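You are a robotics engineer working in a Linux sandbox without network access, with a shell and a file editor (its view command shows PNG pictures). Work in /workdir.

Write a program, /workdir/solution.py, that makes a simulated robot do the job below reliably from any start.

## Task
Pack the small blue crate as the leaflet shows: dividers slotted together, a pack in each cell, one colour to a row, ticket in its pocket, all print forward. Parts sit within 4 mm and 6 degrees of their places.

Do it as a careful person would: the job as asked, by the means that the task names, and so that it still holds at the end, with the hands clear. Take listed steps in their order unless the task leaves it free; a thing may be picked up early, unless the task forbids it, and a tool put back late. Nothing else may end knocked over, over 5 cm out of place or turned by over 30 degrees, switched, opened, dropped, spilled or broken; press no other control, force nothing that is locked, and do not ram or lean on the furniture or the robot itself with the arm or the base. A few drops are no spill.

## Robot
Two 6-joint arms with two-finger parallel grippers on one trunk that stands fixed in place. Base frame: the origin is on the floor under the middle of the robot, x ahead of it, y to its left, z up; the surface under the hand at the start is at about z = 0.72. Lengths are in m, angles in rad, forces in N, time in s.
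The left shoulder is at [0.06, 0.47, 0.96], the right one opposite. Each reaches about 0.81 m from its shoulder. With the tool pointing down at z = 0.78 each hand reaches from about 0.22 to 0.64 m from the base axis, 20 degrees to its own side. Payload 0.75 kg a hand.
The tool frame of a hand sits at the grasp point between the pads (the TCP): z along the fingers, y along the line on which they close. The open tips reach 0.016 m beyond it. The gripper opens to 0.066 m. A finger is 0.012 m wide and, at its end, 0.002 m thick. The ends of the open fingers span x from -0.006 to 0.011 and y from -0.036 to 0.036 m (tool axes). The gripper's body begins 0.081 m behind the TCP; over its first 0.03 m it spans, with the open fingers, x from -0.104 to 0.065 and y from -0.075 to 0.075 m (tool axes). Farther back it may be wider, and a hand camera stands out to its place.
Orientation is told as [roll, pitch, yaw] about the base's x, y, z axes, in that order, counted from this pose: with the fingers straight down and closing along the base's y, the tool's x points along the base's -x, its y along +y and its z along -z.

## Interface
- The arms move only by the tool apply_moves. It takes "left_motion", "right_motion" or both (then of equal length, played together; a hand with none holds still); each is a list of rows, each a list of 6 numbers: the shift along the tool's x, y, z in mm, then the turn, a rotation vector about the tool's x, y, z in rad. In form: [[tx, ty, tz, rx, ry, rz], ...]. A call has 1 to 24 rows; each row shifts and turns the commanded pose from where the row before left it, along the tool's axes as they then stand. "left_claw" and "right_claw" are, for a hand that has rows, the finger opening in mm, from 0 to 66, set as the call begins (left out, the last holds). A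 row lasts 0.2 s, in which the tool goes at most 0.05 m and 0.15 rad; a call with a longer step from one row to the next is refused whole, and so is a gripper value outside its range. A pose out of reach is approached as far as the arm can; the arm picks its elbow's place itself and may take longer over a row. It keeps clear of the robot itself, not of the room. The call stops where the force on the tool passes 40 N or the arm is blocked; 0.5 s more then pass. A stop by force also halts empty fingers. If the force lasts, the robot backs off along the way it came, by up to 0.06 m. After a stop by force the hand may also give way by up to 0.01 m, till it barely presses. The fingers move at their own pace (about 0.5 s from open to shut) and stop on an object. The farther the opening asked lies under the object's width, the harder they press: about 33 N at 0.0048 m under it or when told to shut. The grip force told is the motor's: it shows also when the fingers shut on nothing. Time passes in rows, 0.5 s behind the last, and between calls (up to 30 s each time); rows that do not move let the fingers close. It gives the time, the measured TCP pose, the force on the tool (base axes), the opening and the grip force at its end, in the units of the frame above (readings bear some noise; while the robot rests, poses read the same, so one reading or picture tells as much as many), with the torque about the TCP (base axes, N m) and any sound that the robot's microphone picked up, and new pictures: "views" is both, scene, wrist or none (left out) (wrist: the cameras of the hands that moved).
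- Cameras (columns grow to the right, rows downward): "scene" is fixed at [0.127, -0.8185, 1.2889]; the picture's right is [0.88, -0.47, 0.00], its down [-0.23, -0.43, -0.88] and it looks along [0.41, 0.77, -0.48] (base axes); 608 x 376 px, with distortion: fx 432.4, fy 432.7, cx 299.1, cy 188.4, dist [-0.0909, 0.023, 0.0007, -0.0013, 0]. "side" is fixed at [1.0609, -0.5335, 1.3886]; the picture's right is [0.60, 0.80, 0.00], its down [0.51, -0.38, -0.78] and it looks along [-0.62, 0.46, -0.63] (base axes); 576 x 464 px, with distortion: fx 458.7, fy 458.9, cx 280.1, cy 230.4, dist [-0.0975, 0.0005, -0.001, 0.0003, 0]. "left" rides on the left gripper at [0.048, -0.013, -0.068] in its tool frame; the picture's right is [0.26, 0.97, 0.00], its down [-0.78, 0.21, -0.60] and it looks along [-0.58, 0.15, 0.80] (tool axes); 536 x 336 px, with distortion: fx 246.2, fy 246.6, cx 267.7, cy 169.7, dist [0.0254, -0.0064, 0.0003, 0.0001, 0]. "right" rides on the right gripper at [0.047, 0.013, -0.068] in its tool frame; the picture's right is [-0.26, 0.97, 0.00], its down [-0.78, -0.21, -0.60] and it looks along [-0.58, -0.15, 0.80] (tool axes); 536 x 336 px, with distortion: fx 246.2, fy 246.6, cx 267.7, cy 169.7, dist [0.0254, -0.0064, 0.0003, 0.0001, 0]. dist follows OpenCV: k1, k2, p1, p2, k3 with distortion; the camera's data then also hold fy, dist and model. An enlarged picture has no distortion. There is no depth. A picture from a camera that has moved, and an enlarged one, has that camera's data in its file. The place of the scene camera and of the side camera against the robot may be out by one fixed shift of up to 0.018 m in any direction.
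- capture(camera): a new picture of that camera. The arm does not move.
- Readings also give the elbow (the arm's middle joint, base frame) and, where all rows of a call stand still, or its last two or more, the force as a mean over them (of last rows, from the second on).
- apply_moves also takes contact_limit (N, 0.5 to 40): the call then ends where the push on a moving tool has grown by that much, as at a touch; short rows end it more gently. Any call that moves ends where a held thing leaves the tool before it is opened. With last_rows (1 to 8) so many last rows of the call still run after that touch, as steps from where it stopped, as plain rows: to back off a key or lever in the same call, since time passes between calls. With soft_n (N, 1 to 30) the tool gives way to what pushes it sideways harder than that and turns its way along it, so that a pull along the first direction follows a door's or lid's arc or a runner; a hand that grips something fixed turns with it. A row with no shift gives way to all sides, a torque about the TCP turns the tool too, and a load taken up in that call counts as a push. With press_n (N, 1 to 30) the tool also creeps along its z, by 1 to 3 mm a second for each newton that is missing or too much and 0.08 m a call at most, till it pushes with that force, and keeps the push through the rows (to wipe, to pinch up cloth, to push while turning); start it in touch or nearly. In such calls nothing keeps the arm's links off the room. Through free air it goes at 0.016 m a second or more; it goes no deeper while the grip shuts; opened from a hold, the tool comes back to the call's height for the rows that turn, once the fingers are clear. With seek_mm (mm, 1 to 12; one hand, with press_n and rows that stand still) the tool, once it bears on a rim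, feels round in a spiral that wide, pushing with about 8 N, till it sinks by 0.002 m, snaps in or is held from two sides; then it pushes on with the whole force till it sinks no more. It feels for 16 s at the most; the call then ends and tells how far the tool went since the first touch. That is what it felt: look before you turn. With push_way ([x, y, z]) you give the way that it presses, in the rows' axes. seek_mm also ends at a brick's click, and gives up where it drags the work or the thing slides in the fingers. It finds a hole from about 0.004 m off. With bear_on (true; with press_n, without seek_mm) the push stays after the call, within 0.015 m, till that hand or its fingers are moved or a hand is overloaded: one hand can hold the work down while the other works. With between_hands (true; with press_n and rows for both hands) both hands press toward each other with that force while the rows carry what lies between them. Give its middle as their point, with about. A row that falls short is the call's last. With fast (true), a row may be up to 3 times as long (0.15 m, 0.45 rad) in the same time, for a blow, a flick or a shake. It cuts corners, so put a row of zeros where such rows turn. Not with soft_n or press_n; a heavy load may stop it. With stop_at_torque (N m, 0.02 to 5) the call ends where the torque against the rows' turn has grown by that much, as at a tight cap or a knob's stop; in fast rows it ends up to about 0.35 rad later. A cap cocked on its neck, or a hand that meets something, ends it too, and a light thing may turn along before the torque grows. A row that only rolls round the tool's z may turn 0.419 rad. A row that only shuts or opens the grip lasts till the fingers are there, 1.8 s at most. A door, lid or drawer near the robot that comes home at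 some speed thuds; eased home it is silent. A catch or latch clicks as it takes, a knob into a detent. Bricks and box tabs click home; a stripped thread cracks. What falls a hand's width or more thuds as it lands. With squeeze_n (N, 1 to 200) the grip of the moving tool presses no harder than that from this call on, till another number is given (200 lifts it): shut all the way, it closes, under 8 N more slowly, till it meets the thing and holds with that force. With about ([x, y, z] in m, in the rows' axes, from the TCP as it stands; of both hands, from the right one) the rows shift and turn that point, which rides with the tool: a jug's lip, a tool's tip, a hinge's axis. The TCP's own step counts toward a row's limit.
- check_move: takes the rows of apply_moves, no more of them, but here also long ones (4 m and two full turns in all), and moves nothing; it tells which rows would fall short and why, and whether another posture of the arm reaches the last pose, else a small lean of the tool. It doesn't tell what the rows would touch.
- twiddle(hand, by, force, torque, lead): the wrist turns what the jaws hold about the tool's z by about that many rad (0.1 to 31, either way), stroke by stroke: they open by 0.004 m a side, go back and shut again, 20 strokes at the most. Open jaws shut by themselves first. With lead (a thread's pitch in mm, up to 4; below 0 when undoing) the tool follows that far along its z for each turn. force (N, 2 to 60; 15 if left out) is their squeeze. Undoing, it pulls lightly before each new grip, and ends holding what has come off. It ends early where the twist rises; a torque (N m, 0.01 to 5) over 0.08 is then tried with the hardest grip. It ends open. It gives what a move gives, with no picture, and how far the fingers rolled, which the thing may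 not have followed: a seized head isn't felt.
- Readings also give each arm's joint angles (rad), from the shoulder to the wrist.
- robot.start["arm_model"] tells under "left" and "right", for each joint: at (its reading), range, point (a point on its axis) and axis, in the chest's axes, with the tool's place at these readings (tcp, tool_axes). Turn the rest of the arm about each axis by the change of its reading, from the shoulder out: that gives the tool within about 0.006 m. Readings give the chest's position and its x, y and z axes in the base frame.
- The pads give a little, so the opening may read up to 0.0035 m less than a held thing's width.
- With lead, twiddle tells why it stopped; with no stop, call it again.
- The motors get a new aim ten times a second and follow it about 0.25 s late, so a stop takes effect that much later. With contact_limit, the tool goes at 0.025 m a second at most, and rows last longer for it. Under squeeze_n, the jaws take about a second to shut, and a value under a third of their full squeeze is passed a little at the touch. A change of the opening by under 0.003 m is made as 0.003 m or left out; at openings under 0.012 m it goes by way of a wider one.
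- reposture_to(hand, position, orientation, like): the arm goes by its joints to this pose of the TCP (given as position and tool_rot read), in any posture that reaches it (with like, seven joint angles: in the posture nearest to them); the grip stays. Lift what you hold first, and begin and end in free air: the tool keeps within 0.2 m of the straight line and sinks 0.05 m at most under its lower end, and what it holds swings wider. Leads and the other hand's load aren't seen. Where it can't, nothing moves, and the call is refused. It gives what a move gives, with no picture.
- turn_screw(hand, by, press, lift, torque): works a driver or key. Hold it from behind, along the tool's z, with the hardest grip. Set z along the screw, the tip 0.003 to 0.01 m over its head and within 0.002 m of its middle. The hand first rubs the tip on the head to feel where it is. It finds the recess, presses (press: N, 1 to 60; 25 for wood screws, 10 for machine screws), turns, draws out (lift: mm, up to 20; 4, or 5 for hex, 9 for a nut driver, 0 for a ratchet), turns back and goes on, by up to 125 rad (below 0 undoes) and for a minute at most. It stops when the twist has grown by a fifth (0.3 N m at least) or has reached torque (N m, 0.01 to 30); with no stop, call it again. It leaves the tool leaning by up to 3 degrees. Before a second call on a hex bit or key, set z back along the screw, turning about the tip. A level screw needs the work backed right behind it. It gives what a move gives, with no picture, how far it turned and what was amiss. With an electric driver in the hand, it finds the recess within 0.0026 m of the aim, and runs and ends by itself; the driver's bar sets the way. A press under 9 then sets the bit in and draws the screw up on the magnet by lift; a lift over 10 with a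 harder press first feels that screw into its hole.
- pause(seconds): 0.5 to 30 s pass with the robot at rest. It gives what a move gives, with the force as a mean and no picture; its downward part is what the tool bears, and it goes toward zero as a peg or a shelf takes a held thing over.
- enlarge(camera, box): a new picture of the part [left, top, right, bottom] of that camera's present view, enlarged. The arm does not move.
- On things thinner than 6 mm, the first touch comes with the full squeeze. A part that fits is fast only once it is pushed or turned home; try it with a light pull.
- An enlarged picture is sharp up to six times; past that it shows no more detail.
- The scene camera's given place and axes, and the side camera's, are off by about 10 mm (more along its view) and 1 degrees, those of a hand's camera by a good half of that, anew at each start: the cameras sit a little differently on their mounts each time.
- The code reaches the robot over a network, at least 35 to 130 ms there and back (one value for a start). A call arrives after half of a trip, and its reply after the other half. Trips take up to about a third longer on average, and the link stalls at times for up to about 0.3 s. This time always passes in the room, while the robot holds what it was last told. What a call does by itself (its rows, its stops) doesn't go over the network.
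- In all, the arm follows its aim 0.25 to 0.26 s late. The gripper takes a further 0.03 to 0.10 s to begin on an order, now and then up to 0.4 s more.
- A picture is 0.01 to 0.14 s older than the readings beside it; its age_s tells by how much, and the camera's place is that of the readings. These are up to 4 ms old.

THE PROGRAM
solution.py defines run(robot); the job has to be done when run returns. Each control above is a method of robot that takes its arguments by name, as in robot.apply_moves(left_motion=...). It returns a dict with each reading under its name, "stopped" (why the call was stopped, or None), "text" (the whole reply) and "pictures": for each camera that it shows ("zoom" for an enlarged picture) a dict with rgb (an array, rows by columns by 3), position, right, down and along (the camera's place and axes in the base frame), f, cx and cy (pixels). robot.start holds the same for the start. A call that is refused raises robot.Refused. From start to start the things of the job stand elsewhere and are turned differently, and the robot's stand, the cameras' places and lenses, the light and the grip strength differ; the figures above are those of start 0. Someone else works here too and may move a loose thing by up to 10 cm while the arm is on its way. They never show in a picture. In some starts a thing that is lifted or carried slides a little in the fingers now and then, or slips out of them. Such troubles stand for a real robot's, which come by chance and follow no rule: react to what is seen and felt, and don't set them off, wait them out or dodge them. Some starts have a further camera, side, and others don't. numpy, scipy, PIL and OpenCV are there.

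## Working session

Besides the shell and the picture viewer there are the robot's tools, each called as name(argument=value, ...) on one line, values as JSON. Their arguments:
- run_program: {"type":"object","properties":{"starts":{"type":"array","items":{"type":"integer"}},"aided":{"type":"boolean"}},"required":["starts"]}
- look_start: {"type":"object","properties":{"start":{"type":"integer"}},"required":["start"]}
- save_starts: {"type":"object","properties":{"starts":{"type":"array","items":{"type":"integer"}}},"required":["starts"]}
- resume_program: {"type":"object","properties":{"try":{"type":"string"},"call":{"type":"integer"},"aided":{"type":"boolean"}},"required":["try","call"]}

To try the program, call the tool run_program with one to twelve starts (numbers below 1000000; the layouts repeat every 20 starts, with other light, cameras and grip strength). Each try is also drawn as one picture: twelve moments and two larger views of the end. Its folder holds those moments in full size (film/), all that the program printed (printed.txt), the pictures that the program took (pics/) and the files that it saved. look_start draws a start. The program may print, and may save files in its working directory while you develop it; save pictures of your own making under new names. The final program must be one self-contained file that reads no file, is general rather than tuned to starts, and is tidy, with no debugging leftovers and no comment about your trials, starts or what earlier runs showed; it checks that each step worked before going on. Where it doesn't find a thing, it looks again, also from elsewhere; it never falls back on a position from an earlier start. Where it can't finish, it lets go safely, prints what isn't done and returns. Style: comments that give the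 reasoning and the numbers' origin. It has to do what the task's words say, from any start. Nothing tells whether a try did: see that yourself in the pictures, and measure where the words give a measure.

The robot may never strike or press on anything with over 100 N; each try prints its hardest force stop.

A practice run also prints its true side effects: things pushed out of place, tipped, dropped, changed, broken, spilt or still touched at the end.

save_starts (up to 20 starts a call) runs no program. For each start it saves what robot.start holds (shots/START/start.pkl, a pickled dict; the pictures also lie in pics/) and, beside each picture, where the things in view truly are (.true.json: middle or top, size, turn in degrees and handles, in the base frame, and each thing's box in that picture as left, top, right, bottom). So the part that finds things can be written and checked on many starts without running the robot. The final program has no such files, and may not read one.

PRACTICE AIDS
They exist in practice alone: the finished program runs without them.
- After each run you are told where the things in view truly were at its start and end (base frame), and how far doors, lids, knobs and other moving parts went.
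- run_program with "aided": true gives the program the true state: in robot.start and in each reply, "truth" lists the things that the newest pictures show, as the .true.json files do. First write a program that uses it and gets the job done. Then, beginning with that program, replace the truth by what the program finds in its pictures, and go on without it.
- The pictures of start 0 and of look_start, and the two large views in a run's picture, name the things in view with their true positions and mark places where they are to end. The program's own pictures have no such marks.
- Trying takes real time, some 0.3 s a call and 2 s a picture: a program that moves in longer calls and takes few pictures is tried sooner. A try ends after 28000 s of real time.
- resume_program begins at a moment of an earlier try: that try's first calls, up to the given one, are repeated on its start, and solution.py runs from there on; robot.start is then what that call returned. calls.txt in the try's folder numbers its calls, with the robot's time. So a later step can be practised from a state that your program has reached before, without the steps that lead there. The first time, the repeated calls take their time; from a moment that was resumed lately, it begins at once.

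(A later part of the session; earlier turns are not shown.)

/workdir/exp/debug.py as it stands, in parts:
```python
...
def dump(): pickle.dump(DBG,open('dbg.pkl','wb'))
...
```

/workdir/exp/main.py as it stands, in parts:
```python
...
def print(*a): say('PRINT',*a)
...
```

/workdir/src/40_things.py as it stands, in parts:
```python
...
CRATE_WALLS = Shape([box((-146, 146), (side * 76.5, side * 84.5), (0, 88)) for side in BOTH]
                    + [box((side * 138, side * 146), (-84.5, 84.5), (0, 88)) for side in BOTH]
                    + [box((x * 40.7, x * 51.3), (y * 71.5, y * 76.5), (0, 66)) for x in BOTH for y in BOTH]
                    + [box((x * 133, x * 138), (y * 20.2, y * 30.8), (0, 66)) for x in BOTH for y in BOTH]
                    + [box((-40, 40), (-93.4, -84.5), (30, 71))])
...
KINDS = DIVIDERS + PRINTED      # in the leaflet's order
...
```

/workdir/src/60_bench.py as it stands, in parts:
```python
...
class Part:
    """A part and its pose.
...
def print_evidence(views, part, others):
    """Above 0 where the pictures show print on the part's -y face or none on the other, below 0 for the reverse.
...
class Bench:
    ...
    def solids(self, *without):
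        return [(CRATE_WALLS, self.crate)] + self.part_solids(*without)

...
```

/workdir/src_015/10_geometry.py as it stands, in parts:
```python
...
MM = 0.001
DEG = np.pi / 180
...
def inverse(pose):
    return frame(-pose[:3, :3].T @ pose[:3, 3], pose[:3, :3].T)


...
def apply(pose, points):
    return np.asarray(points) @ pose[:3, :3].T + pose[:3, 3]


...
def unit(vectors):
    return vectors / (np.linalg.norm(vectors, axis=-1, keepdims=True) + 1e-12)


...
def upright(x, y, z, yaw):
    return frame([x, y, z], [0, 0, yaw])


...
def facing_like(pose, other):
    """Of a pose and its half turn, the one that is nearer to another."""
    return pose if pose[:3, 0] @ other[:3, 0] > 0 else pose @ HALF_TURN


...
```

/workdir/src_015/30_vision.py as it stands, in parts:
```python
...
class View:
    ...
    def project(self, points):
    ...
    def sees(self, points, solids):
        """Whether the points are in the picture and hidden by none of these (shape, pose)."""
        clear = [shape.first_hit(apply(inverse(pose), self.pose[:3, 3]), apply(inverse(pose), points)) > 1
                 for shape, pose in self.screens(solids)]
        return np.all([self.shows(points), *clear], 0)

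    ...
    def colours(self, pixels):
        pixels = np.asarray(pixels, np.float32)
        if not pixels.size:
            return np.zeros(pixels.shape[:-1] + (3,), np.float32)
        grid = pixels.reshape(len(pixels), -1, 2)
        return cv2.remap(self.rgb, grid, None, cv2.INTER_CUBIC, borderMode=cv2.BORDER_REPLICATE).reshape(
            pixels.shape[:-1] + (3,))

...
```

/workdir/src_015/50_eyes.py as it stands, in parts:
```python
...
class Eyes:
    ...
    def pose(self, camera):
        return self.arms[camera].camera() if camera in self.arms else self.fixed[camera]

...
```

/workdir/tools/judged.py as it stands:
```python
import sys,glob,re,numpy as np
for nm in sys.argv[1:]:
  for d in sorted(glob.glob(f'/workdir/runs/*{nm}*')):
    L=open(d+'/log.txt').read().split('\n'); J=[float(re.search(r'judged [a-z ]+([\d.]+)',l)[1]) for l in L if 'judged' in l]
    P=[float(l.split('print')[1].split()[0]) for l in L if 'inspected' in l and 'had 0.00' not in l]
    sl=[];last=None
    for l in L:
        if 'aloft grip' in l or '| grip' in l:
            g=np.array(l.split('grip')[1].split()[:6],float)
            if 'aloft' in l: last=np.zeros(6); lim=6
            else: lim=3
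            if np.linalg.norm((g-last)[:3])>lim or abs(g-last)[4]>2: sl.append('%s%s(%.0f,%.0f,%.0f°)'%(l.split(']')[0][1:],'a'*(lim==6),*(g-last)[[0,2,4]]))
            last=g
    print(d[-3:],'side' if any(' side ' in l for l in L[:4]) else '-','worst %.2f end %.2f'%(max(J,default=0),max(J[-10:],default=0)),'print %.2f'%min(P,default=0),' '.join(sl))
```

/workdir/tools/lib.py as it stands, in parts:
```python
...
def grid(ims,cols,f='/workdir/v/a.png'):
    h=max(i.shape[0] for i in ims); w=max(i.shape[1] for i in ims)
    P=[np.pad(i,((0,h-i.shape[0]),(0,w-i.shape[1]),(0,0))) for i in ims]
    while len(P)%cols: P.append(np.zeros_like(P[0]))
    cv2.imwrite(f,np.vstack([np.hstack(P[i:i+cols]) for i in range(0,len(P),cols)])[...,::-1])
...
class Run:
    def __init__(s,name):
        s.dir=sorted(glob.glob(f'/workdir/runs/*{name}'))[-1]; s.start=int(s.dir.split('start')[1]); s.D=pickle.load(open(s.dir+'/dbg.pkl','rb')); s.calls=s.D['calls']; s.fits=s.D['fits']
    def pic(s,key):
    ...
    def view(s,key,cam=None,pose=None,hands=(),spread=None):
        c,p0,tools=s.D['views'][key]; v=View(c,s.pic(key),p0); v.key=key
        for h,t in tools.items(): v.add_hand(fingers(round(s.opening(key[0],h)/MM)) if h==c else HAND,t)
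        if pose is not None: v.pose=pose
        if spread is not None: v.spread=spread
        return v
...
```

run_program(starts=[160,164,168,171,174,175,176,177,178,179,161,162])

```text
start 160: the program ran to its end; ended at 1358 s after 856 calls; force stops 0; side effects: none; picture: runs/017_start160/film.png
truly, at the start (base frame, m): small crate middle [0.526, -0.099, 0.764], turned -92.0 degrees; long divider middle [0.517, -0.31, 0.765], turned 8.0 degrees; short divider middle [0.528, -0.389, 0.765], turned 8.0 degrees; long divider middle [0.522, -0.349, 0.765], turned 8.0 degrees; short divider middle [0.533, -0.429, 0.765], turned 8.0 degrees; order ticket middle [0.539, -0.469, 0.766], turned 8.0 degrees; garlic pack middle [0.439, 0.251, 0.794], turned -78.0 degrees; garlic pack middle [0.54, 0.165, 0.794], turned -76.0 degrees; garlic pack middle [0.338, 0.336, 0.794], turned -79.0 degrees; salted pack middle [0.49, 0.373, 0.794], turned -73.0 degrees; salted pack middle [0.388, 0.128, 0.794], turned -75.0 degrees; salted pack middle [0.414, 0.355, 0.794], turned -76.0 degrees; chilli pack middle [0.363, 0.232, 0.794], turned -73.0 degrees; chilli pack middle [0.464, 0.147, 0.794], turned -79.0 degrees; chilli pack middle [0.515, 0.269, 0.794], turned -75.0 degrees; flavour tray middle [0.439, 0.251, 0.727], turned -76.0 degrees
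truly, at the end (base frame, m): small crate middle [0.396, -0.082, 0.764], turned -77.0 degrees; long divider middle [0.376, -0.087, 0.761], turned -77.0 degrees; short divider middle [0.391, -0.037, 0.761], turned 13.0 degrees; long divider middle [0.426, -0.076, 0.761], turned -77.0 degrees; short divider middle [0.411, -0.126, 0.761], turned 13.0 degrees; order ticket middle [0.316, -0.101, 0.796], turned -78.0 degrees; garlic pack middle [0.43, 0.019, 0.794], turned -77.0 degrees; garlic pack middle [0.45, -0.071, 0.794], turned -77.0 degrees; garlic pack middle [0.473, -0.16, 0.794], turned -77.0 degrees; salted pack middle [0.4, -0.082, 0.794], turned -77.0 degrees; salted pack middle [0.379, 0.009, 0.794], turned -77.0 degrees; salted pack middle [0.42, -0.169, 0.794], turned -77.0 degrees; chilli pack middle [0.33, -0.002, 0.794], turned -77.0 degrees; chilli pack middle [0.35, -0.093, 0.794], turned -77.0 degrees; chilli pack middle [0.37, -0.183, 0.794], turned -77.0 degrees; bench scale power button middle [0.574, 0.558, 0.747], slid to -0.0 (shut 0.0, open 0.002)
truly, parts that move: bench scale power button slides from 0 (shut) to 2 (open) mm: -0 at the start, -0 to -0 on the way, -0 at the end; bench scale tare button slides from 0 (shut) to 2 (open) mm: -0 at the start, -0 to -0 on the way, -0 at the end
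[856] PRINT The crate is packed.

start 164: the program ran to its end; ended at 1400 s after 859 calls; force stops 0; side effects: none; picture: runs/017_start164/film.png
truly, at the start (base frame, m): small crate middle [0.428, -0.103, 0.764], turned -86.0 degrees; long divider middle [0.442, -0.318, 0.765], turned -2.0 degrees; short divider middle [0.438, -0.398, 0.765], turned -2.0 degrees; long divider middle [0.44, -0.358, 0.765], turned -2.0 degrees; short divider middle [0.437, -0.438, 0.765], turned -2.0 degrees; order ticket middle [0.435, -0.479, 0.766], turned -2.0 degrees; garlic pack middle [0.392, 0.241, 0.794], turned -83.0 degrees; garlic pack middle [0.484, 0.146, 0.794], turned -82.0 degrees; garlic pack middle [0.299, 0.336, 0.794], turned -85.0 degrees; salted pack middle [0.454, 0.358, 0.794], turned -79.0 degrees; salted pack middle [0.329, 0.124, 0.794], turned -80.0 degrees; salted pack middle [0.376, 0.347, 0.794], turned -82.0 degrees; chilli pack middle [0.314, 0.23, 0.794], turned -79.0 degrees; chilli pack middle [0.407, 0.135, 0.794], turned -85.0 degrees; chilli pack middle [0.469, 0.252, 0.794], turned -80.0 degrees; flavour tray middle [0.392, 0.241, 0.727], turned -82.0 degrees
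truly, at the end (base frame, m): small crate middle [0.429, -0.103, 0.764], turned -86.0 degrees; long divider middle [0.459, -0.101, 0.761], turned 94.0 degrees; short divider middle [0.438, -0.149, 0.761], turned -176.0 degrees; long divider middle [0.409, -0.104, 0.761], turned 94.0 degrees; short divider middle [0.431, -0.057, 0.761], turned -176.0 degrees; order ticket middle [0.348, -0.11, 0.796], turned -86.0 degrees; garlic pack middle [0.476, -0.009, 0.794], turned -86.0 degrees; garlic pack middle [0.492, -0.191, 0.794], turned -86.0 degrees; garlic pack middle [0.484, -0.099, 0.794], turned -86.0 degrees; salted pack middle [0.44, -0.196, 0.794], turned -86.0 degrees; salted pack middle [0.433, -0.102, 0.794], turned -85.0 degrees; salted pack middle [0.427, -0.011, 0.794], turned -86.0 degrees; chilli pack middle [0.375, -0.014, 0.794], turned -86.0 degrees; chilli pack middle [0.382, -0.109, 0.794], turned -87.0 degrees; chilli pack middle [0.39, -0.199, 0.794], turned -86.0 degrees; divider stand middle [0.438, -0.4, 0.734], turned -92.0 degrees
truly, parts that move: bench scale power button slides from 0 (shut) to 2 (open) mm: -0 at the start, -0 to -0 on the way, -0 at the end; bench scale tare button slides from 0 (shut) to 2 (open) mm: -0 at the start, -0 to -0 on the way, -0 at the end
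[859] PRINT The crate is packed.

start 168: the program ran to its end; ended at 1402 s after 887 calls; force stops 0; side effects: none; picture: runs/017_start168/film.png
truly, at the start (base frame, m): small crate middle [0.469, -0.1, 0.764], turned -89.0 degrees; long divider middle [0.448, -0.324, 0.765], turned -2.0 degrees; short divider middle [0.445, -0.404, 0.765], turned -2.0 degrees; long divider middle [0.447, -0.364, 0.765], turned -2.0 degrees; short divider middle [0.443, -0.444, 0.765], turned -2.0 degrees; order ticket middle [0.442, -0.485, 0.766], turned -2.0 degrees; garlic pack middle [0.393, 0.237, 0.794], turned -83.0 degrees; garlic pack middle [0.486, 0.144, 0.794], turned -81.0 degrees; garlic pack middle [0.299, 0.331, 0.794], turned -84.0 degrees; salted pack middle [0.453, 0.355, 0.794], turned -78.0 degrees; salted pack middle [0.332, 0.119, 0.794], turned -80.0 degrees; salted pack middle [0.376, 0.343, 0.794], turned -81.0 degrees; chilli pack middle [0.316, 0.225, 0.794], turned -78.0 degrees; chilli pack middle [0.409, 0.132, 0.794], turned -84.0 degrees; chilli pack middle [0.47, 0.249, 0.794], turned -80.0 degrees; flavour tray middle [0.393, 0.237, 0.727], turned -81.0 degrees
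truly, at the end (base frame, m): small crate middle [0.469, -0.101, 0.764], turned -89.0 degrees; long divider middle [0.499, -0.1, 0.761], turned -89.0 degrees; short divider middle [0.472, -0.055, 0.761], turned -179.0 degrees; long divider middle [0.447, -0.101, 0.761], turned 91.0 degrees; short divider middle [0.474, -0.146, 0.761], turned -179.0 degrees; order ticket middle [0.387, -0.103, 0.796], turned -89.0 degrees; garlic pack middle [0.523, -0.009, 0.794], turned -89.0 degrees; garlic pack middle [0.525, -0.099, 0.794], turned -89.0 degrees; garlic pack middle [0.527, -0.191, 0.794], turned -89.0 degrees; salted pack middle [0.474, -0.194, 0.794], turned -89.0 degrees; salted pack middle [0.473, -0.102, 0.794], turned -89.0 degrees; salted pack middle [0.472, -0.008, 0.794], turned -88.0 degrees; chilli pack middle [0.424, -0.194, 0.794], turned -89.0 degrees; chilli pack middle [0.421, -0.011, 0.794], turned -89.0 degrees; chilli pack middle [0.422, -0.101, 0.794], turned -89.0 degrees; bench scale power button middle [0.524, 0.558, 0.747], slid to -0.0 (shut 0.0, open 0.002)
truly, parts that move: bench scale power button slides from 0 (shut) to 2 (open) mm: -0 at the start, -0 to -0 on the way, -0 at the end; bench scale tare button slides from 0 (shut) to 2 (open) mm: -0 at the start, -0 to -0 on the way, -0 at the end
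[887] PRINT The crate is packed.

start 171: the program ran to its end; ended at 1247 s after 842 calls; force stops 0; side effects: none; picture: runs/017_start171/film.png
truly, at the start (base frame, m): small crate middle [0.469, 0.04, 0.764], turned -82.0 degrees; long divider middle [0.491, -0.177, 0.765], turned 14.0 degrees; short divider middle [0.511, -0.254, 0.765], turned 14.0 degrees; long divider middle [0.501, -0.215, 0.765], turned 14.0 degrees; short divider middle [0.521, -0.293, 0.765], turned 14.0 degrees; order ticket middle [0.531, -0.332, 0.766], turned 14.0 degrees; garlic pack middle [0.438, 0.385, 0.794], turned -83.0 degrees; garlic pack middle [0.53, 0.291, 0.794], turned -82.0 degrees; garlic pack middle [0.345, 0.48, 0.794], turned -85.0 degrees; salted pack middle [0.499, 0.502, 0.794], turned -79.0 degrees; salted pack middle [0.376, 0.268, 0.794], turned -80.0 degrees; salted pack middle [0.422, 0.491, 0.794], turned -82.0 degrees; chilli pack middle [0.36, 0.374, 0.794], turned -79.0 degrees; chilli pack middle [0.453, 0.279, 0.794], turned -85.0 degrees; chilli pack middle [0.515, 0.397, 0.794], turned -80.0 degrees; flavour tray middle [0.438, 0.385, 0.727], turned -82.0 degrees
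truly, at the end (base frame, m): small crate middle [0.387, 0.002, 0.764], turned -81.0 degrees; long divider middle [0.367, -0.002, 0.761], turned 99.0 degrees; short divider middle [0.386, 0.048, 0.761], turned 8.0 degrees; long divider middle [0.418, 0.006, 0.761], turned 99.0 degrees; short divider middle [0.399, -0.043, 0.761], turned 9.0 degrees; order ticket middle [0.306, -0.011, 0.796], turned -81.0 degrees; garlic pack middle [0.456, -0.084, 0.794], turned -81.0 degrees; garlic pack middle [0.428, 0.099, 0.794], turned -81.0 degrees; garlic pack middle [0.443, 0.009, 0.794], turned -83.0 degrees; salted pack middle [0.378, 0.091, 0.794], turned -81.0 degrees; salted pack middle [0.406, -0.089, 0.794], turned -82.0 degrees; salted pack middle [0.392, 0.001, 0.794], turned -82.0 degrees; chilli pack middle [0.342, -0.005, 0.794], turned -81.0 degrees; chilli pack middle [0.355, -0.098, 0.794], turned -82.0 degrees; chilli pack middle [0.327, 0.083, 0.794], turned -82.0 degrees; flavour tray middle [0.438, 0.385, 0.727], turned -82.0 degrees
truly, parts that move: bench scale tare button slides from 0 (shut) to 2 (open) mm: -0 at the start, -0 to -0 on the way, -0 at the end
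[842] PRINT The crate is packed.

start 174: the program ran to its end; ended at 1198 s after 778 calls; force stops 0; side effects: none; picture: runs/017_start174/film.png
truly, at the start (base frame, m): small crate middle [0.403, -0.053, 0.764], turned -85.0 degrees; long divider middle [0.385, -0.273, 0.765], turned 7.0 degrees; short divider middle [0.395, -0.352, 0.765], turned 7.0 degrees; long divider middle [0.39, -0.313, 0.765], turned 7.0 degrees; short divider middle [0.4, -0.392, 0.765], turned 7.0 degrees; order ticket middle [0.405, -0.432, 0.766], turned 7.0 degrees; garlic pack middle [0.344, 0.276, 0.794], turned -85.0 degrees; garlic pack middle [0.434, 0.179, 0.794], turned -83.0 degrees; garlic pack middle [0.254, 0.373, 0.794], turned -86.0 degrees; salted pack middle [0.409, 0.391, 0.794], turned -80.0 degrees; salted pack middle [0.279, 0.161, 0.794], turned -82.0 degrees; salted pack middle [0.332, 0.382, 0.794], turned -83.0 degrees; chilli pack middle [0.267, 0.267, 0.794], turned -80.0 degrees; chilli pack middle [0.356, 0.17, 0.794], turned -86.0 degrees; chilli pack middle [0.421, 0.285, 0.794], turned -82.0 degrees; flavour tray middle [0.344, 0.276, 0.727], turned -83.0 degrees
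truly, at the end (base frame, m): small crate middle [0.402, -0.054, 0.764], turned -85.0 degrees; long divider middle [0.382, -0.056, 0.761], turned -85.0 degrees; short divider middle [0.412, -0.099, 0.761], turned 5.0 degrees; long divider middle [0.433, -0.051, 0.761], turned -85.0 degrees; short divider middle [0.403, -0.008, 0.761], turned -175.0 degrees; order ticket middle [0.321, -0.06, 0.796], turned -85.0 degrees; garlic pack middle [0.45, 0.043, 0.794], turned -85.0 degrees; garlic pack middle [0.459, -0.052, 0.794], turned -86.0 degrees; garlic pack middle [0.466, -0.142, 0.794], turned -85.0 degrees; salted pack middle [0.408, -0.056, 0.794], turned -86.0 degrees; salted pack middle [0.415, -0.146, 0.794], turned -85.0 degrees; salted pack middle [0.399, 0.037, 0.794], turned -85.0 degrees; chilli pack middle [0.348, 0.033, 0.794], turned -85.0 degrees; chilli pack middle [0.365, -0.151, 0.794], turned -85.0 degrees; chilli pack middle [0.354, -0.059, 0.794], turned -86.0 degrees; divider stand middle [0.395, -0.353, 0.734], turned -83.0 degrees
truly, parts that move: bench scale tare button slides from 0 (shut) to 2 (open) mm: -0 at the start, -0 to -0 on the way, -0 at the end
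[778] PRINT The crate is packed.

start 175: the program ran to its end; ended at 1541 s after 949 calls; force stops 0; side effects: none; picture: runs/017_start175/film.png
truly, at the start (base frame, m): small crate middle [0.446, -0.06, 0.764], turned 177.0 degrees; long divider middle [0.419, -0.28, 0.765], turned 6.0 degrees; short divider middle [0.427, -0.36, 0.765], turned 6.0 degrees; long divider middle [0.423, -0.32, 0.765], turned 6.0 degrees; short divider middle [0.431, -0.4, 0.765], turned 6.0 degrees; order ticket middle [0.435, -0.44, 0.766], turned 6.0 degrees; garlic pack middle [0.394, 0.276, 0.794], turned -85.0 degrees; garlic pack middle [0.484, 0.179, 0.794], turned -83.0 degrees; garlic pack middle [0.304, 0.373, 0.794], turned -86.0 degrees; salted pack middle [0.459, 0.391, 0.794], turned -80.0 degrees; salted pack middle [0.329, 0.161, 0.794], turned -82.0 degrees; salted pack middle [0.382, 0.382, 0.794], turned -83.0 degrees; chilli pack middle [0.317, 0.267, 0.794], turned -80.0 degrees; chilli pack middle [0.406, 0.17, 0.794], turned -86.0 degrees; chilli pack middle [0.471, 0.285, 0.794], turned -82.0 degrees; flavour tray middle [0.394, 0.276, 0.727], turned -83.0 degrees
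truly, at the end (base frame, m): small crate middle [0.446, -0.06, 0.764], turned 177.0 degrees; long divider middle [0.444, -0.09, 0.761], turned 177.0 degrees; short divider middle [0.4, -0.062, 0.761], turned -93.0 degrees; long divider middle [0.446, -0.039, 0.761], turned 178.0 degrees; short divider middle [0.491, -0.067, 0.761], turned -93.0 degrees; order ticket middle [0.449, 0.021, 0.796], turned 177.0 degrees; garlic pack middle [0.534, -0.121, 0.794], turned 177.0 degrees; garlic pack middle [0.442, -0.118, 0.794], turned 177.0 degrees; garlic pack middle [0.352, -0.111, 0.794], turned 178.0 degrees; salted pack middle [0.353, -0.061, 0.794], turned 177.0 degrees; salted pack middle [0.536, -0.068, 0.794], turned 178.0 degrees; salted pack middle [0.445, -0.065, 0.794], turned 177.0 degrees; chilli pack middle [0.539, -0.019, 0.794], turned 178.0 degrees; chilli pack middle [0.356, -0.01, 0.794], turned 176.0 degrees; chilli pack middle [0.449, -0.014, 0.794], turned 178.0 degrees; bench scale tare button middle [0.524, 0.579, 0.747], slid to -0.0 (shut 0.0, open 0.002)
truly, parts that move: bench scale tare button slides from 0 (shut) to 2 (open) mm: -0 at the start, -0 to -0 on the way, -0 at the end
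[949] PRINT The crate is packed.

start 176: the program ran to its end; ended at 1713 s after 1074 calls; force stops 0; side effects: none; picture: runs/017_start176/film.png
truly, at the start (base frame, m): small crate middle [0.361, -0.01, 0.764], turned -83.0 degrees; long divider middle [0.387, -0.22, 0.765], turned -1.0 degrees; short divider middle [0.386, -0.3, 0.765], turned -1.0 degrees; long divider middle [0.387, -0.26, 0.765], turned -1.0 degrees; short divider middle [0.385, -0.34, 0.765], turned -1.0 degrees; order ticket middle [0.384, -0.38, 0.766], turned -1.0 degrees; garlic pack middle [0.343, 0.329, 0.794], turned -84.0 degrees; garlic pack middle [0.433, 0.233, 0.794], turned -83.0 degrees; garlic pack middle [0.252, 0.426, 0.794], turned -86.0 degrees; salted pack middle [0.407, 0.445, 0.794], turned -80.0 degrees; salted pack middle [0.279, 0.213, 0.794], turned -81.0 degrees; salted pack middle [0.329, 0.435, 0.794], turned -83.0 degrees; chilli pack middle [0.265, 0.32, 0.794], turned -80.0 degrees; chilli pack middle [0.356, 0.223, 0.794], turned -86.0 degrees; chilli pack middle [0.42, 0.339, 0.794], turned -81.0 degrees; flavour tray middle [0.343, 0.329, 0.727], turned -83.0 degrees
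truly, at the end (base frame, m): small crate middle [0.365, -0.032, 0.764], turned -86.0 degrees; long divider middle [0.394, -0.029, 0.761], turned -85.0 degrees; short divider middle [0.373, -0.077, 0.761], turned -176.0 degrees; long divider middle [0.344, -0.033, 0.761], turned 94.0 degrees; short divider middle [0.366, 0.015, 0.761], turned -176.0 degrees; order ticket middle [0.282, -0.038, 0.796], turned -86.0 degrees; garlic pack middle [0.415, 0.063, 0.794], turned -84.0 degrees; garlic pack middle [0.42, -0.025, 0.794], turned -85.0 degrees; garlic pack middle [0.428, -0.116, 0.794], turned -84.0 degrees; salted pack middle [0.363, 0.062, 0.794], turned -85.0 degrees; salted pack middle [0.377, -0.123, 0.794], turned -85.0 degrees; salted pack middle [0.371, -0.03, 0.794], turned -86.0 degrees; chilli pack middle [0.318, -0.034, 0.794], turned -85.0 degrees; chilli pack middle [0.326, -0.126, 0.794], turned -86.0 degrees; chilli pack middle [0.312, 0.057, 0.794], turned -85.0 degrees; flavour tray middle [0.343, 0.329, 0.727], turned -83.0 degrees
truly, parts that move: bench scale tare button slides from 0 (shut) to 2 (open) mm: -0 at the start, -0 to -0 on the way, -0 at the end
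[200] PRINT Setback: a short divider is not where it was.
[1074] PRINT The crate is packed.

start 177: the program ran to its end; ended at 1324 s after 871 calls; force stops 0; side effects: none; picture: runs/017_start177/film.png
truly, at the start (base frame, m): small crate middle [0.364, -0.132, 0.764], turned -7.0 degrees; long divider middle [0.411, -0.311, 0.765], turned 4.0 degrees; short divider middle [0.417, -0.391, 0.765], turned 4.0 degrees; long divider middle [0.414, -0.351, 0.765], turned 4.0 degrees; short divider middle [0.42, -0.431, 0.765], turned 4.0 degrees; order ticket middle [0.423, -0.472, 0.766], turned 4.0 degrees; garlic pack middle [0.343, 0.248, 0.794], turned -82.0 degrees; garlic pack middle [0.437, 0.156, 0.794], turned -80.0 degrees; garlic pack middle [0.248, 0.34, 0.794], turned -83.0 degrees; salted pack middle [0.401, 0.366, 0.794], turned -77.0 degrees; salted pack middle [0.284, 0.129, 0.794], turned -79.0 degrees; salted pack middle [0.325, 0.353, 0.794], turned -80.0 degrees; chilli pack middle [0.266, 0.235, 0.794], turned -77.0 degrees; chilli pack middle [0.361, 0.142, 0.794], turned -83.0 degrees; chilli pack middle [0.419, 0.261, 0.794], turned -79.0 degrees; flavour tray middle [0.343, 0.248, 0.727], turned -80.0 degrees
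truly, at the end (base frame, m): small crate middle [0.339, -0.039, 0.764], turned -6.0 degrees; long divider middle [0.343, -0.009, 0.761], turned -7.0 degrees; short divider middle [0.295, -0.029, 0.761], turned 84.0 degrees; long divider middle [0.337, -0.06, 0.761], turned -7.0 degrees; short divider middle [0.385, -0.04, 0.761], turned 84.0 degrees; order ticket middle [0.329, -0.12, 0.796], turned -6.0 degrees; garlic pack middle [0.346, 0.016, 0.794], turned -6.0 degrees; garlic pack middle [0.438, 0.004, 0.794], turned -7.0 degrees; garlic pack middle [0.254, 0.026, 0.794], turned -6.0 degrees; salted pack middle [0.249, -0.023, 0.794], turned -7.0 degrees; salted pack middle [0.339, -0.035, 0.794], turned -6.0 degrees; salted pack middle [0.43, -0.045, 0.794], turned -6.0 degrees; chilli pack middle [0.424, -0.096, 0.794], turned -6.0 degrees; chilli pack middle [0.242, -0.076, 0.794], turned -6.0 degrees; chilli pack middle [0.335, -0.086, 0.794], turned -7.0 degrees; stiff open pouch middle [0.475, 0.76, 0.815], turned -95.0 degrees
truly, parts that move: bench scale power button slides from 0 (shut) to 2 (open) mm: -0 at the start, -0 to -0 on the way, -0 at the end
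[871] PRINT The crate is packed.

start 178: the program ran to its end; ended at 4441 s after 2436 calls; force stops 0; side effects: none; picture: runs/017_start178/film.png
truly, at the start (base frame, m): small crate middle [0.409, 0.029, 0.764], turned 8.0 degrees; long divider middle [0.454, -0.228, 0.765], turned -11.0 degrees; short divider middle [0.439, -0.307, 0.765], turned -11.0 degrees; long divider middle [0.446, -0.267, 0.765], turned -11.0 degrees; short divider middle [0.431, -0.346, 0.765], turned -11.0 degrees; order ticket middle [0.423, -0.386, 0.766], turned -11.0 degrees; garlic pack middle [0.394, 0.326, 0.794], turned -85.0 degrees; garlic pack middle [0.484, 0.229, 0.794], turned -83.0 degrees; garlic pack middle [0.304, 0.423, 0.794], turned -86.0 degrees; salted pack middle [0.459, 0.441, 0.794], turned -80.0 degrees; salted pack middle [0.329, 0.211, 0.794], turned -82.0 degrees; salted pack middle [0.382, 0.432, 0.794], turned -83.0 degrees; chilli pack middle [0.317, 0.317, 0.794], turned -80.0 degrees; chilli pack middle [0.394, 0.221, 0.794], turned -91.0 degrees; chilli pack middle [0.471, 0.335, 0.794], turned -82.0 degrees; flavour tray middle [0.394, 0.326, 0.727], turned -83.0 degrees
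truly, at the end (base frame, m): small crate middle [0.406, 0.025, 0.764], turned 8.0 degrees; long divider middle [0.402, 0.055, 0.761], turned -172.0 degrees; short divider middle [0.36, 0.024, 0.761], turned -83.0 degrees; long divider middle [0.409, 0.005, 0.761], turned -172.0 degrees; short divider middle [0.451, 0.036, 0.761], turned -82.0 degrees; order ticket middle [0.422, -0.39, 0.766], turned -11.0 degrees; garlic pack middle [0.398, 0.081, 0.794], turned 8.0 degrees; garlic pack middle [0.308, 0.068, 0.794], turned 8.0 degrees; garlic pack middle [0.493, 0.093, 0.794], turned 8.0 degrees; salted pack middle [0.316, 0.017, 0.794], turned 8.0 degrees; salted pack middle [0.405, 0.029, 0.794], turned 8.0 degrees; salted pack middle [0.497, 0.041, 0.794], turned -172.0 degrees; chilli pack middle [0.322, -0.034, 0.794], turned 7.0 degrees; chilli pack middle [0.411, -0.021, 0.794], turned 8.0 degrees; chilli pack middle [0.502, -0.009, 0.794], turned 7.0 degrees; flavour tray middle [0.394, 0.326, 0.727], turned -83.0 degrees
truly, parts that move: bench scale tare button slides from 0 (shut) to 2 (open) mm: -0 at the start, -0 to -0 on the way, -0 at the end; bench scale power button slides from 0 (shut) to 2 (open) mm: -0 at the start, -0 to -0 on the way, -0 at the end
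[2436] PRINT Not done. Not in place: 1 x yellow pack, 1 x ticket.

start 179: the program ran to its end; ended at 1286 s after 804 calls; force stops 0; side effects: none; picture: runs/017_start179/film.png
truly, at the start (base frame, m): small crate middle [0.424, 0.014, 0.764], turned -177.0 degrees; long divider middle [0.426, -0.169, 0.765], turned 3.0 degrees; short divider middle [0.43, -0.249, 0.765], turned 3.0 degrees; long divider middle [0.428, -0.209, 0.765], turned 3.0 degrees; short divider middle [0.432, -0.289, 0.765], turned 3.0 degrees; order ticket middle [0.434, -0.33, 0.766], turned 3.0 degrees; garlic pack middle [0.399, 0.399, 0.794], turned -78.0 degrees; garlic pack middle [0.499, 0.313, 0.794], turned -77.0 degrees; garlic pack middle [0.298, 0.486, 0.794], turned -80.0 degrees; salted pack middle [0.45, 0.521, 0.794], turned -74.0 degrees; salted pack middle [0.347, 0.277, 0.794], turned -75.0 degrees; salted pack middle [0.374, 0.504, 0.794], turned -77.0 degrees; chilli pack middle [0.323, 0.382, 0.794], turned -74.0 degrees; chilli pack middle [0.423, 0.295, 0.794], turned -80.0 degrees; chilli pack middle [0.474, 0.417, 0.794], turned -75.0 degrees; flavour tray middle [0.399, 0.399, 0.727], turned -77.0 degrees
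truly, at the end (base frame, m): small crate middle [0.405, -0.001, 0.764], turned -179.0 degrees; long divider middle [0.405, -0.031, 0.761], turned 1.0 degrees; short divider middle [0.358, -0.006, 0.761], turned -89.0 degrees; long divider middle [0.404, 0.02, 0.761], turned -179.0 degrees; short divider middle [0.45, -0.005, 0.761], turned -89.0 degrees; order ticket middle [0.403, 0.081, 0.796], turned -179.0 degrees; garlic pack middle [0.406, -0.056, 0.794], turned -179.0 degrees; garlic pack middle [0.497, -0.054, 0.794], turned -178.0 degrees; garlic pack middle [0.313, -0.058, 0.794], turned -179.0 degrees; salted pack middle [0.312, -0.007, 0.794], turned -179.0 degrees; salted pack middle [0.496, -0.003, 0.794], turned -178.0 degrees; salted pack middle [0.404, -0.006, 0.794], turned -179.0 degrees; chilli pack middle [0.403, 0.044, 0.794], turned -179.0 degrees; chilli pack middle [0.494, 0.046, 0.794], turned -179.0 degrees; chilli pack middle [0.312, 0.043, 0.794], turned 179.0 degrees; flavour tray middle [0.399, 0.399, 0.727], turned -77.0 degrees
[804] PRINT The crate is packed.

start 161: the program ran to its end; ended at 1386 s after 878 calls; force stops 0; side effects: none; picture: runs/017_start161/film.png
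truly, at the start (base frame, m): small crate middle [0.419, -0.106, 0.764], turned -9.0 degrees; long divider middle [0.453, -0.311, 0.765], turned 19.0 degrees; short divider middle [0.48, -0.387, 0.765], turned 19.0 degrees; long divider middle [0.467, -0.349, 0.765], turned 19.0 degrees; short divider middle [0.493, -0.424, 0.765], turned 19.0 degrees; order ticket middle [0.507, -0.463, 0.766], turned 19.0 degrees; garlic pack middle [0.396, 0.26, 0.794], turned -82.0 degrees; garlic pack middle [0.49, 0.167, 0.794], turned -81.0 degrees; garlic pack middle [0.301, 0.352, 0.794], turned -84.0 degrees; salted pack middle [0.455, 0.378, 0.794], turned -78.0 degrees; salted pack middle [0.336, 0.141, 0.794], turned -79.0 degrees; salted pack middle [0.378, 0.365, 0.794], turned -81.0 degrees; chilli pack middle [0.319, 0.247, 0.794], turned -78.0 degrees; chilli pack middle [0.413, 0.154, 0.794], turned -84.0 degrees; chilli pack middle [0.473, 0.272, 0.794], turned -79.0 degrees; flavour tray middle [0.396, 0.26, 0.727], turned -81.0 degrees
truly, at the end (base frame, m): small crate middle [0.419, -0.106, 0.764], turned -9.0 degrees; long divider middle [0.424, -0.076, 0.761], turned -9.0 degrees; short divider middle [0.466, -0.108, 0.761], turned 81.0 degrees; long divider middle [0.416, -0.126, 0.761], turned -9.0 degrees; short divider middle [0.375, -0.094, 0.761], turned 81.0 degrees; order ticket middle [0.408, -0.189, 0.796], turned -9.0 degrees; garlic pack middle [0.519, -0.065, 0.794], turned -9.0 degrees; garlic pack middle [0.427, -0.05, 0.794], turned -9.0 degrees; garlic pack middle [0.336, -0.036, 0.794], turned -9.0 degrees; salted pack middle [0.329, -0.089, 0.794], turned -9.0 degrees; salted pack middle [0.509, -0.115, 0.794], turned -9.0 degrees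; salted pack middle [0.42, -0.101, 0.794], turned -9.0 degrees; chilli pack middle [0.502, -0.165, 0.794], turned -9.0 degrees; chilli pack middle [0.412, -0.151, 0.794], turned -9.0 degrees; chilli pack middle [0.322, -0.138, 0.794], turned -9.0 degrees; bench scale power button middle [0.524, 0.558, 0.747], slid to -0.0 (shut 0.0, open 0.002)
truly, parts that move: bench scale power button slides from 0 (shut) to 2 (open) mm: -0 at the start, -0 to -0 on the way, -0 at the end; bench scale tare button slides from 0 (shut) to 2 (open) mm: -0 at the start, -0 to -0 on the way, -0 at the end
[878] PRINT The crate is packed.

start 162: the program ran to its end; ended at 1192 s after 779 calls; force stops 0; side effects: none; picture: runs/017_start162/film.png
truly, at the start (base frame, m): small crate middle [0.424, -0.075, 0.764], turned -25.0 degrees; long divider middle [0.465, -0.267, 0.765], turned 9.0 degrees; short divider middle [0.477, -0.346, 0.765], turned 9.0 degrees; long divider middle [0.471, -0.307, 0.765], turned 9.0 degrees; short divider middle [0.483, -0.386, 0.765], turned 9.0 degrees; order ticket middle [0.49, -0.426, 0.766], turned 9.0 degrees; garlic pack middle [0.394, 0.276, 0.794], turned -85.0 degrees; garlic pack middle [0.484, 0.179, 0.794], turned -83.0 degrees; garlic pack middle [0.304, 0.373, 0.794], turned -86.0 degrees; salted pack middle [0.459, 0.391, 0.794], turned -80.0 degrees; salted pack middle [0.329, 0.161, 0.794], turned -82.0 degrees; salted pack middle [0.382, 0.382, 0.794], turned -83.0 degrees; chilli pack middle [0.317, 0.267, 0.794], turned -80.0 degrees; chilli pack middle [0.406, 0.17, 0.794], turned -86.0 degrees; chilli pack middle [0.471, 0.285, 0.794], turned -82.0 degrees; flavour tray middle [0.394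, 0.276, 0.727], turned -83.0 degrees
truly, at the end (base frame, m): small crate middle [0.424, -0.075, 0.764], turned -25.0 degrees; long divider middle [0.437, -0.048, 0.761], turned -26.0 degrees; short divider middle [0.467, -0.091, 0.761], turned -115.0 degrees; long divider middle [0.415, -0.094, 0.761], turned -26.0 degrees; short divider middle [0.384, -0.051, 0.761], turned 65.0 degrees; order ticket middle [0.388, -0.15, 0.796], turned -25.0 degrees; garlic pack middle [0.448, -0.026, 0.794], turned -26.0 degrees; garlic pack middle [0.364, 0.015, 0.794], turned -25.0 degrees; garlic pack middle [0.53, -0.065, 0.794], turned -26.0 degrees; salted pack middle [0.342, -0.03, 0.794], turned -26.0 degrees; salted pack middle [0.509, -0.111, 0.794], turned -26.0 degrees; salted pack middle [0.425, -0.072, 0.794], turned -26.0 degrees; chilli pack middle [0.487, -0.156, 0.794], turned -26.0 degrees; chilli pack middle [0.404, -0.119, 0.794], turned -26.0 degrees; chilli pack middle [0.32, -0.078, 0.794], turned -25.0 degrees; bench scale tare button middle [0.524, 0.579, 0.747], slid to -0.0 (shut 0.0, open 0.002)
truly, parts that move: bench scale tare button slides from 0 (shut) to 2 (open) mm: -0 at the start, -0 to -0 on the way, -0 at the end
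[779] PRINT The crate is packed.
```

```bash
cd /workdir/tools; python judged.py 017; grep -E "print|yellow|inspected" ../runs/017_start178/log.txt | cut -c1-170 | head -70
```

```text
160 side worst 0.86 end 0.71 print 0.08 331a(-2,-7,-0°)
161 side worst 0.47 end 0.43 print 0.16 
162 side worst 0.49 end 0.48 print 0.19 87a(-8,5,-0°)
164 side worst 0.60 end 0.53 print -0.16 
168 side worst 0.94 end 0.55 print 0.40 177(-5,0,-0°) 536(0,-2,2°) 687a(1,-6,-15°) 749a(1,-6,-1°)
171 side worst 0.93 end 0.72 print 0.17 108a(-6,2,0°)
174 side worst 0.71 end 0.58 print 0.22 555a(-3,-5,0°) 604a(1,-6,-2°)
175 side worst 29.96 end 0.69 print -1.10 
176 side worst 1.13 end 0.86 print 0.24 89a(-3,6,-0°) 447(-10,9,0°) 454(5,-1,-0°) 462(6,-5,-1°) 467(-7,4,0°) 474(6,-2,0°) 540(6,0,0°)
177 side worst 0.83 end 0.63 print 0.31 427a(2,-7,-1°)
178 side worst 30.00 end 29.91 print -0.31 161(1,-0,-3°)
179 side worst 0.41 end 0.41 print 0.06 169a(-8,5,0°)
[73]    print green pack 0.42
[73]    print green pack 0.44
[73]    print green pack 0.68
[73]    print yellow pack 0.31
[73]    print yellow pack 0.62
[73]    print yellow pack 0.28
[73]    print red pack 0.44
[73]    print red pack 0.42
[73]    print red pack 0.72
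[76]    print ticket 0.55
[203]    inspected 0.78 0.48/624 print 0.43 had 0.00
[203]    inspected 0.80 0.53/594 print 0.36 had 0.00
[302]    inspected 0.88 0.83/617 print 0.00 had 0.00
[302]    inspected 0.80 0.26/600 print 0.00 had 0.00
[302]    inspected 0.88 0.76/294 print 0.00 had 0.00
[302]    inspected 0.96 0.52/293 print 0.00 had 0.00
[431]    inspected 0.82 0.63/305 print 0.27 had 0.42
[431]    inspected 0.84 0.78/318 print 0.68 had 0.44
[431]    inspected 0.86 0.74/322 print 0.65 had 0.68
[431] yellow pack left from 387.7 431.9 726.6 -0.1 -0.2 -83.6 to 92.0 0.0 6.0 0.0 0.0 0.0 grip -4.1 0.0 127.1 176.1 -0.0 37.4
[464]    judged yellow pack 0.17 [-0.3 -0.6  0.2  0.2  0.   0.2]
[464] yellow pack left from 333.7 211.1 727.0 0.0 -0.1 -82.0 to 0.0 0.0 6.0 0.0 0.0 0.0 grip -2.1 0.0 127.8 0.0 168.0 0.0
[495]    judged yellow pack 0.29 [ 0.1 -1.1  0.2 -0.   0.1  0.1]
[495] yellow pack left from 465.0 440.3 727.2 -0.1 -0.1 -80.7 to -92.0 0.0 6.0 0.0 0.0 0.0 grip 0.0 0.0 128.0 0.0 180.0 0.0
[526]    judged yellow pack 0.42 [ 1.3 -1.   0.5 -0.1  0.   0.1]
[539]    inspected 0.73 0.63/272 print 0.28 had 0.69
[539]    inspected 0.80 0.70/303 print 0.68 had 1.12
[539]    inspected 0.81 0.65/307 print 0.25 had 1.33
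[539]    inspected 0.90 0.81/345 print 0.37 had 0.31
[539]    judged yellow pack 0.38 [-0.  -1.3  0.7 -0.  -0.   0.2]
[539]    inspected 0.87 0.65/281 print -0.30 had 0.62
[539]    judged yellow pack 0.25 [-0.4 -0.5  0.7 -0.  -0.1 -0.4]
[539]    inspected 0.80 0.52/313 print 0.36 had 0.28
[539]    judged yellow pack 0.45 [ 1.3 -1.   0.8 -0.  -0.2  0.1]
[652]    inspected 0.76 0.68/282 print 0.28 had 0.97
[652]    inspected 0.79 0.69/297 print 0.68 had 1.80
[652]    inspected 0.85 0.76/310 print 0.25 had 1.58
[652]    inspected 0.71 0.48/273 print 0.37 had 0.68
[652]    judged yellow pack 0.43 [ 0.1 -1.4  0.9 -0.   0.1  0.2]
[652]    inspected 0.73 0.52/234 print -0.31 had 0.32
[652]    judged yellow pack 0.28 [-0.4 -0.8  0.6 -0.   0.1 -0.6]
[652]    inspected 0.66 0.31/244 print 0.36 had 0.64
[652]    judged yellow pack 0.47 [ 1.3 -1.1  0.8 -0.1 -0.2  0.1]
[652]    inspected 0.87 0.71/335 print 0.77 had 0.44
[652]    inspected 0.87 0.84/292 print 0.23 had 0.42
[652]    inspected 0.86 0.66/319 print 0.32 had 0.72
[692]    inspected 0.79 0.69/291 print 0.27 had 1.24
[692]    inspected 0.85 0.78/317 print 0.68 had 2.48
[692]    inspected 0.85 0.77/304 print 0.18 had 1.83
[692]    inspected 0.76 0.55/289 print 0.37 had 1.05
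[692]    judged yellow pack 0.37 [ 0.3 -1.2  0.8  0.   0.   0.1]
[692]    inspected 0.77 0.57/247 print -0.31 had 0.01
[692]    judged yellow pack 29.95 [-6.000e-01 -4.000e-01  7.000e-01  0.000e+00  1.000e-01  1.797e+02]
[692]    inspected 0.74 0.39/270 print 0.36 had 1.00
[692]    judged yellow pack 0.44 [ 1.3 -0.9  0.7 -0.  -0.2  0.2]
[692]    inspected 0.88 0.67/337 print 0.81 had 1.23
[692]    inspected 0.89 0.82/296 print 0.23 had 0.65
[692]    inspected 0.86 0.64/313 print 0.70 had 1.43
[692] yellow pack left from 498.8 40.3 726.7 -0.0 -0.1 -173.2 to -136.6 229.3 0.0 0.0 0.0 -87.1 grip 4.1 0.0 127.1 0.0 -156.0 0.0
[716] yellow pack left from 244.7 240.5 720.9 -0.1 0.1 -79.2 to 92.0 0.0 6.0 0.0 0.0 0.0 grip -4.1 0.0 127.1 0.0 156.0 0.0
[749]    judged yellow pack 0.23 [-0.4  0.8 -0.  -0.  -0.1 -0.2]
[762]    inspected 0.68 0.55/252 print 0.27 had 1.52
[762]    inspected 0.79 0.67/295 print 0.67 had 3.15
[762]    inspected 0.84 0.77/309 print 0.25 had 2.01
[762]    inspected 0.68 0.47/262 print 0.36 had 1.42
[762]    judged yellow pack 0.45 [ 0.2 -1.5  1.  -0.1  0.1  0. ]
[762]    inspected 0.72 0.51/233 print -0.30 had 0.29
[762]    judged yellow pack 29.95 [ 7.000e-01 -1.100e+00 -1.000e-01 -3.000e-01  1.000e-01  1.797e+02]
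[762]    inspected 0.68 0.33/260 print 0.35 had 1.36
[762]    judged yellow pack 0.52 [ 1.5 -1.2  0.9 -0.1 -0.1  0.2]
```

```bash
cd /workdir/tools; grep -E "print -|judged.*29\.|    print" ../runs/017_start175/log.txt ../runs/017_start164/log.txt | cut -c1-130 | head -40; cat > p1.py <<'EOF'
from lib import *
import os
# dataset of rectified header faces: survey and inspect views
def patch(v,pose,kind,others):
    g=np.array([[x,0,z] for z in kind.height-np.linspace(.008,.022,8) for x in np.linspace(-.7,.7,30)*kind.half])
    f=unit(apply(inverse(pose),v.pose[:3,3])-g.mean(0))[1]; off=[0,np.sign(f)*kind.half_thickness,0]; pts=apply(pose,g+off)
    if abs(f)<.25 or not v.sees(pts,others).all(): return
    G=np.array([[x,0,z] for z in kind.height-np.arange(-4,32)*MM for x in np.arange(-50,50)*MM*-np.sign(f)])
    px=v.project(apply(pose,G+off)).reshape(36,100,2)
    P=Part(kind,pose)
    return dict(im=v.colours(px).clip(0,255).astype(np.uint8),f=f,e=print_evidence([v],P,others),sx=np.linalg.norm(px[18,51]-px[18,50]),sz=abs(np.cross(unit(px[18,51]-px[18,50]),px[19,50]-px[18,50])),key=v.key,cam=v.camera,kind=KINDS.index(kind))
out=[]
for d in sorted(glob.glob('/workdir/runs/01[34567]_*')):
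    if not os.path.exists(d+'/dbg.pkl'): continue
    R=Run(d.split('/')[-1]); cache={}; n0=len(out)
    if not R.D.get('states'): continue
    S=R.D['states'][0]; seen=set()
    sol=[(KINDS[k].solid,p) for k,p,h in S['parts']]
    keys=[k for k in R.D['views'] if k[0]<=S['n']][23:]
    keys=[k for k in keys if R.D['views'][k][0] in('left','right')]
    for key in keys:
        v=R.view(key)
        for k,p,h in S['parts']:
            if k<2: continue
            q=facing_like(p,upright(0,0,0,-80*DEG if k<5 else 0))
            r=patch(v,q,KINDS[k],[s for s in sol if s[1] is not p]+[(CRATE_WALLS,S['crate'])])
            if r: out.append(dict(r,run=R.start,ph='s'))
    ns=sorted({int(l[1:l.index(']')]) for l in open(d+'/log.txt') if 'inspected' in l})
    ns=[n for n in ns if any(f['n']==n and f['shape'][:3]=='GRE' for f in R.fits)][:3]
    for f in R.fits:
        if f['n'] in ns and f['shape'].split('.')[0] in('GREEN','YELLOW','RED','TICKET') and f['share']>.45:
            kind=eval(f['shape'].split('.')[0]); C=[p for n,p in f['others'] if n=='CRATE_WALLS'][0]
            for vv in f['views']:
                if vv[0] not in cache: cache[vv[0]]=R.view(*vv)
                r=patch(cache[vv[0]],facing_like(f['out'],C),kind,[(eval(n),p) for n,p in f['others'] if n])
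                if r: out.append(dict(r,run=R.start,ph='i'))
    print(R.start,len(out)-n0,end='; ',flush=True)
pickle.dump(out,open('/workdir/v/print.pkl','wb'))
EOF
python p1.py 2>&1 | tail -5
```

```text
../runs/017_start175/log.txt:[70]    print green pack 0.48
../runs/017_start175/log.txt:[70]    print green pack 0.67
../runs/017_start175/log.txt:[73]    print green pack 0.52
../runs/017_start175/log.txt:[73]    print yellow pack 0.44
../runs/017_start175/log.txt:[73]    print yellow pack 0.87
../runs/017_start175/log.txt:[73]    print yellow pack 0.96
../runs/017_start175/log.txt:[73]    print red pack 0.52
../runs/017_start175/log.txt:[73]    print red pack 0.41
../runs/017_start175/log.txt:[73]    print red pack 0.26
../runs/017_start175/log.txt:[76]    print ticket 0.68
../runs/017_start175/log.txt:[200]    inspected 0.79 0.59/904 print -1.17 had 0.00
../runs/017_start175/log.txt:[200]    inspected 0.76 0.57/838 print -0.41 had 0.00
../runs/017_start175/log.txt:[500]    inspected 0.81 0.68/409 print -0.14 had 0.52
../runs/017_start175/log.txt:[651]    inspected 0.80 0.69/390 print -0.06 had 0.36
../runs/017_start175/log.txt:[777]    inspected 0.82 0.70/400 print -0.07 had 0.21
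../runs/017_start175/log.txt:[840]    inspected 0.82 0.70/409 print -0.22 had 0.13
../runs/017_start175/log.txt:[840]    judged green pack 29.74 [-2.000e+00  5.000e-01  5.000e-01 -0.000e+00 -1.000e-01 -1.784e+02]
../runs/017_start175/log.txt:[840]    inspected 0.84 0.68/447 print -0.02 had 0.47
../runs/017_start175/log.txt:[895]    inspected 0.96 0.87/476 print -1.10 had 0.09
../runs/017_start175/log.txt:[895]    judged green pack 29.96 [ -0.8   0.3   0.5   0.    0.2 179.8]
../runs/017_start175/log.txt:[895]    inspected 0.86 0.73/506 print -0.12 had 2.58
../runs/017_start175/log.txt:[895]    inspected 0.81 0.68/434 print -0.00 had 2.18
../runs/017_start175/log.txt:[949]    inspected 0.82 0.71/410 print -0.06 had 1.01
../runs/017_start164/log.txt:[72]    print green pack 0.69
../runs/017_start164/log.txt:[74]    print green pack 0.60
../runs/017_start164/log.txt:[74]    print green pack 0.70
../runs/017_start164/log.txt:[74]    print yellow pack 0.44
../runs/017_start164/log.txt:[74]    print yellow pack 1.40
../runs/017_start164/log.txt:[74]    print yellow pack 1.02
../runs/017_start164/log.txt:[74]    print red pack 0.51
../runs/017_start164/log.txt:[74]    print red pack 0.88
../runs/017_start164/log.txt:[74]    print red pack 0.89
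../runs/017_start164/log.txt:[77]    print ticket 0.71
../runs/017_start164/log.txt:[196]    inspected 0.71 0.35/793 print -0.06 had 0.00
../runs/017_start164/log.txt:[859]    inspected 0.91 0.81/301 print -0.16 had 0.71
/workdir/tools/p1.py:11: DeprecationWarning: Arrays of 2-dimensional vectors are deprecated. Use arrays of 3-dimensional vectors instead. (deprecated in NumPy 2.0)
  return dict(im=v.colours(px).clip(0,255).astype(np.uint8),f=f,e=print_evidence([v],P,others),sx=np.linalg.norm(px[18,51]-px[18,50]),sz=abs(np.cross(unit(px[18,51]-px[18,50]),px[19,50]-px[18,50])),key=v.key,cam=v.camera,kind=KINDS.index(kind))
100 36; 101 26; 102 28; 107 29; 108 22; 120 75; 123 31; 124 107; 131 82; 141 58; 142 64; 143 84; 145 65; 146 59; 147 69; 149 91; 150 125; 152 55; 153 67; 154 89; 155 51; 156 94; 157 62; 158 62; 159 81; 160 99; 161 96; 162 83; 164 84; 168 96; 171 88; 174 94; 175 86; 176 69; 177 78; 178 72; 179 101; 
```

```bash
cd /workdir/tools; cat > p2.py <<'EOF'
from lib import *
D=pickle.load(open('/workdir/v/print.pkl','rb'))
D=[d for d in D if not(d['run']==156 and d['ph']=='i' and d['kind']==2)]
for k in range(2,6):
    for s in(-1,1):
        E=[d['e'] for d in D if d['kind']==k and d['f']*s>0]; print(KINDS[k].name,'front' if s<0 else 'back',len(E),'wrong',sum(e<0 for e in E),'zero',sum(e==0 for e in E))
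bad=sorted([d for d in D if d['e']<0],key=lambda d:d['e']); u={}
for d in bad: u.setdefault((d['run'],d['kind'],d['cam'],round(d['f'],1)),d)
ims=[]
for d in list(u.values())[:48]:
    im=cv2.resize(d['im'],None,fx=2.5,fy=2.5,interpolation=cv2.INTER_CUBIC); im=np.pad(im,((14,0),(0,3),(0,0))); cv2.putText(im,'%d %s %s f%.2f e%.2f %.1f %.1f'%(d['run'],d['ph'],d['cam'][:2],d['f'],d['e'],d['sx'],d['sz']),(2,11),0,.4,(0,255,255),1); ims.append(im)
grid(ims,6)
EOF
python p2.py
```

```text
green pack front 788 wrong 21 zero 28
green pack back 249 wrong 35 zero 0
yellow pack front 590 wrong 27 zero 14
yellow pack back 200 wrong 8 zero 0
red pack front 477 wrong 11 zero 13
red pack back 164 wrong 6 zero 0
ticket front 99 wrong 23 zero 7
ticket back 59 wrong 2 zero 5
```

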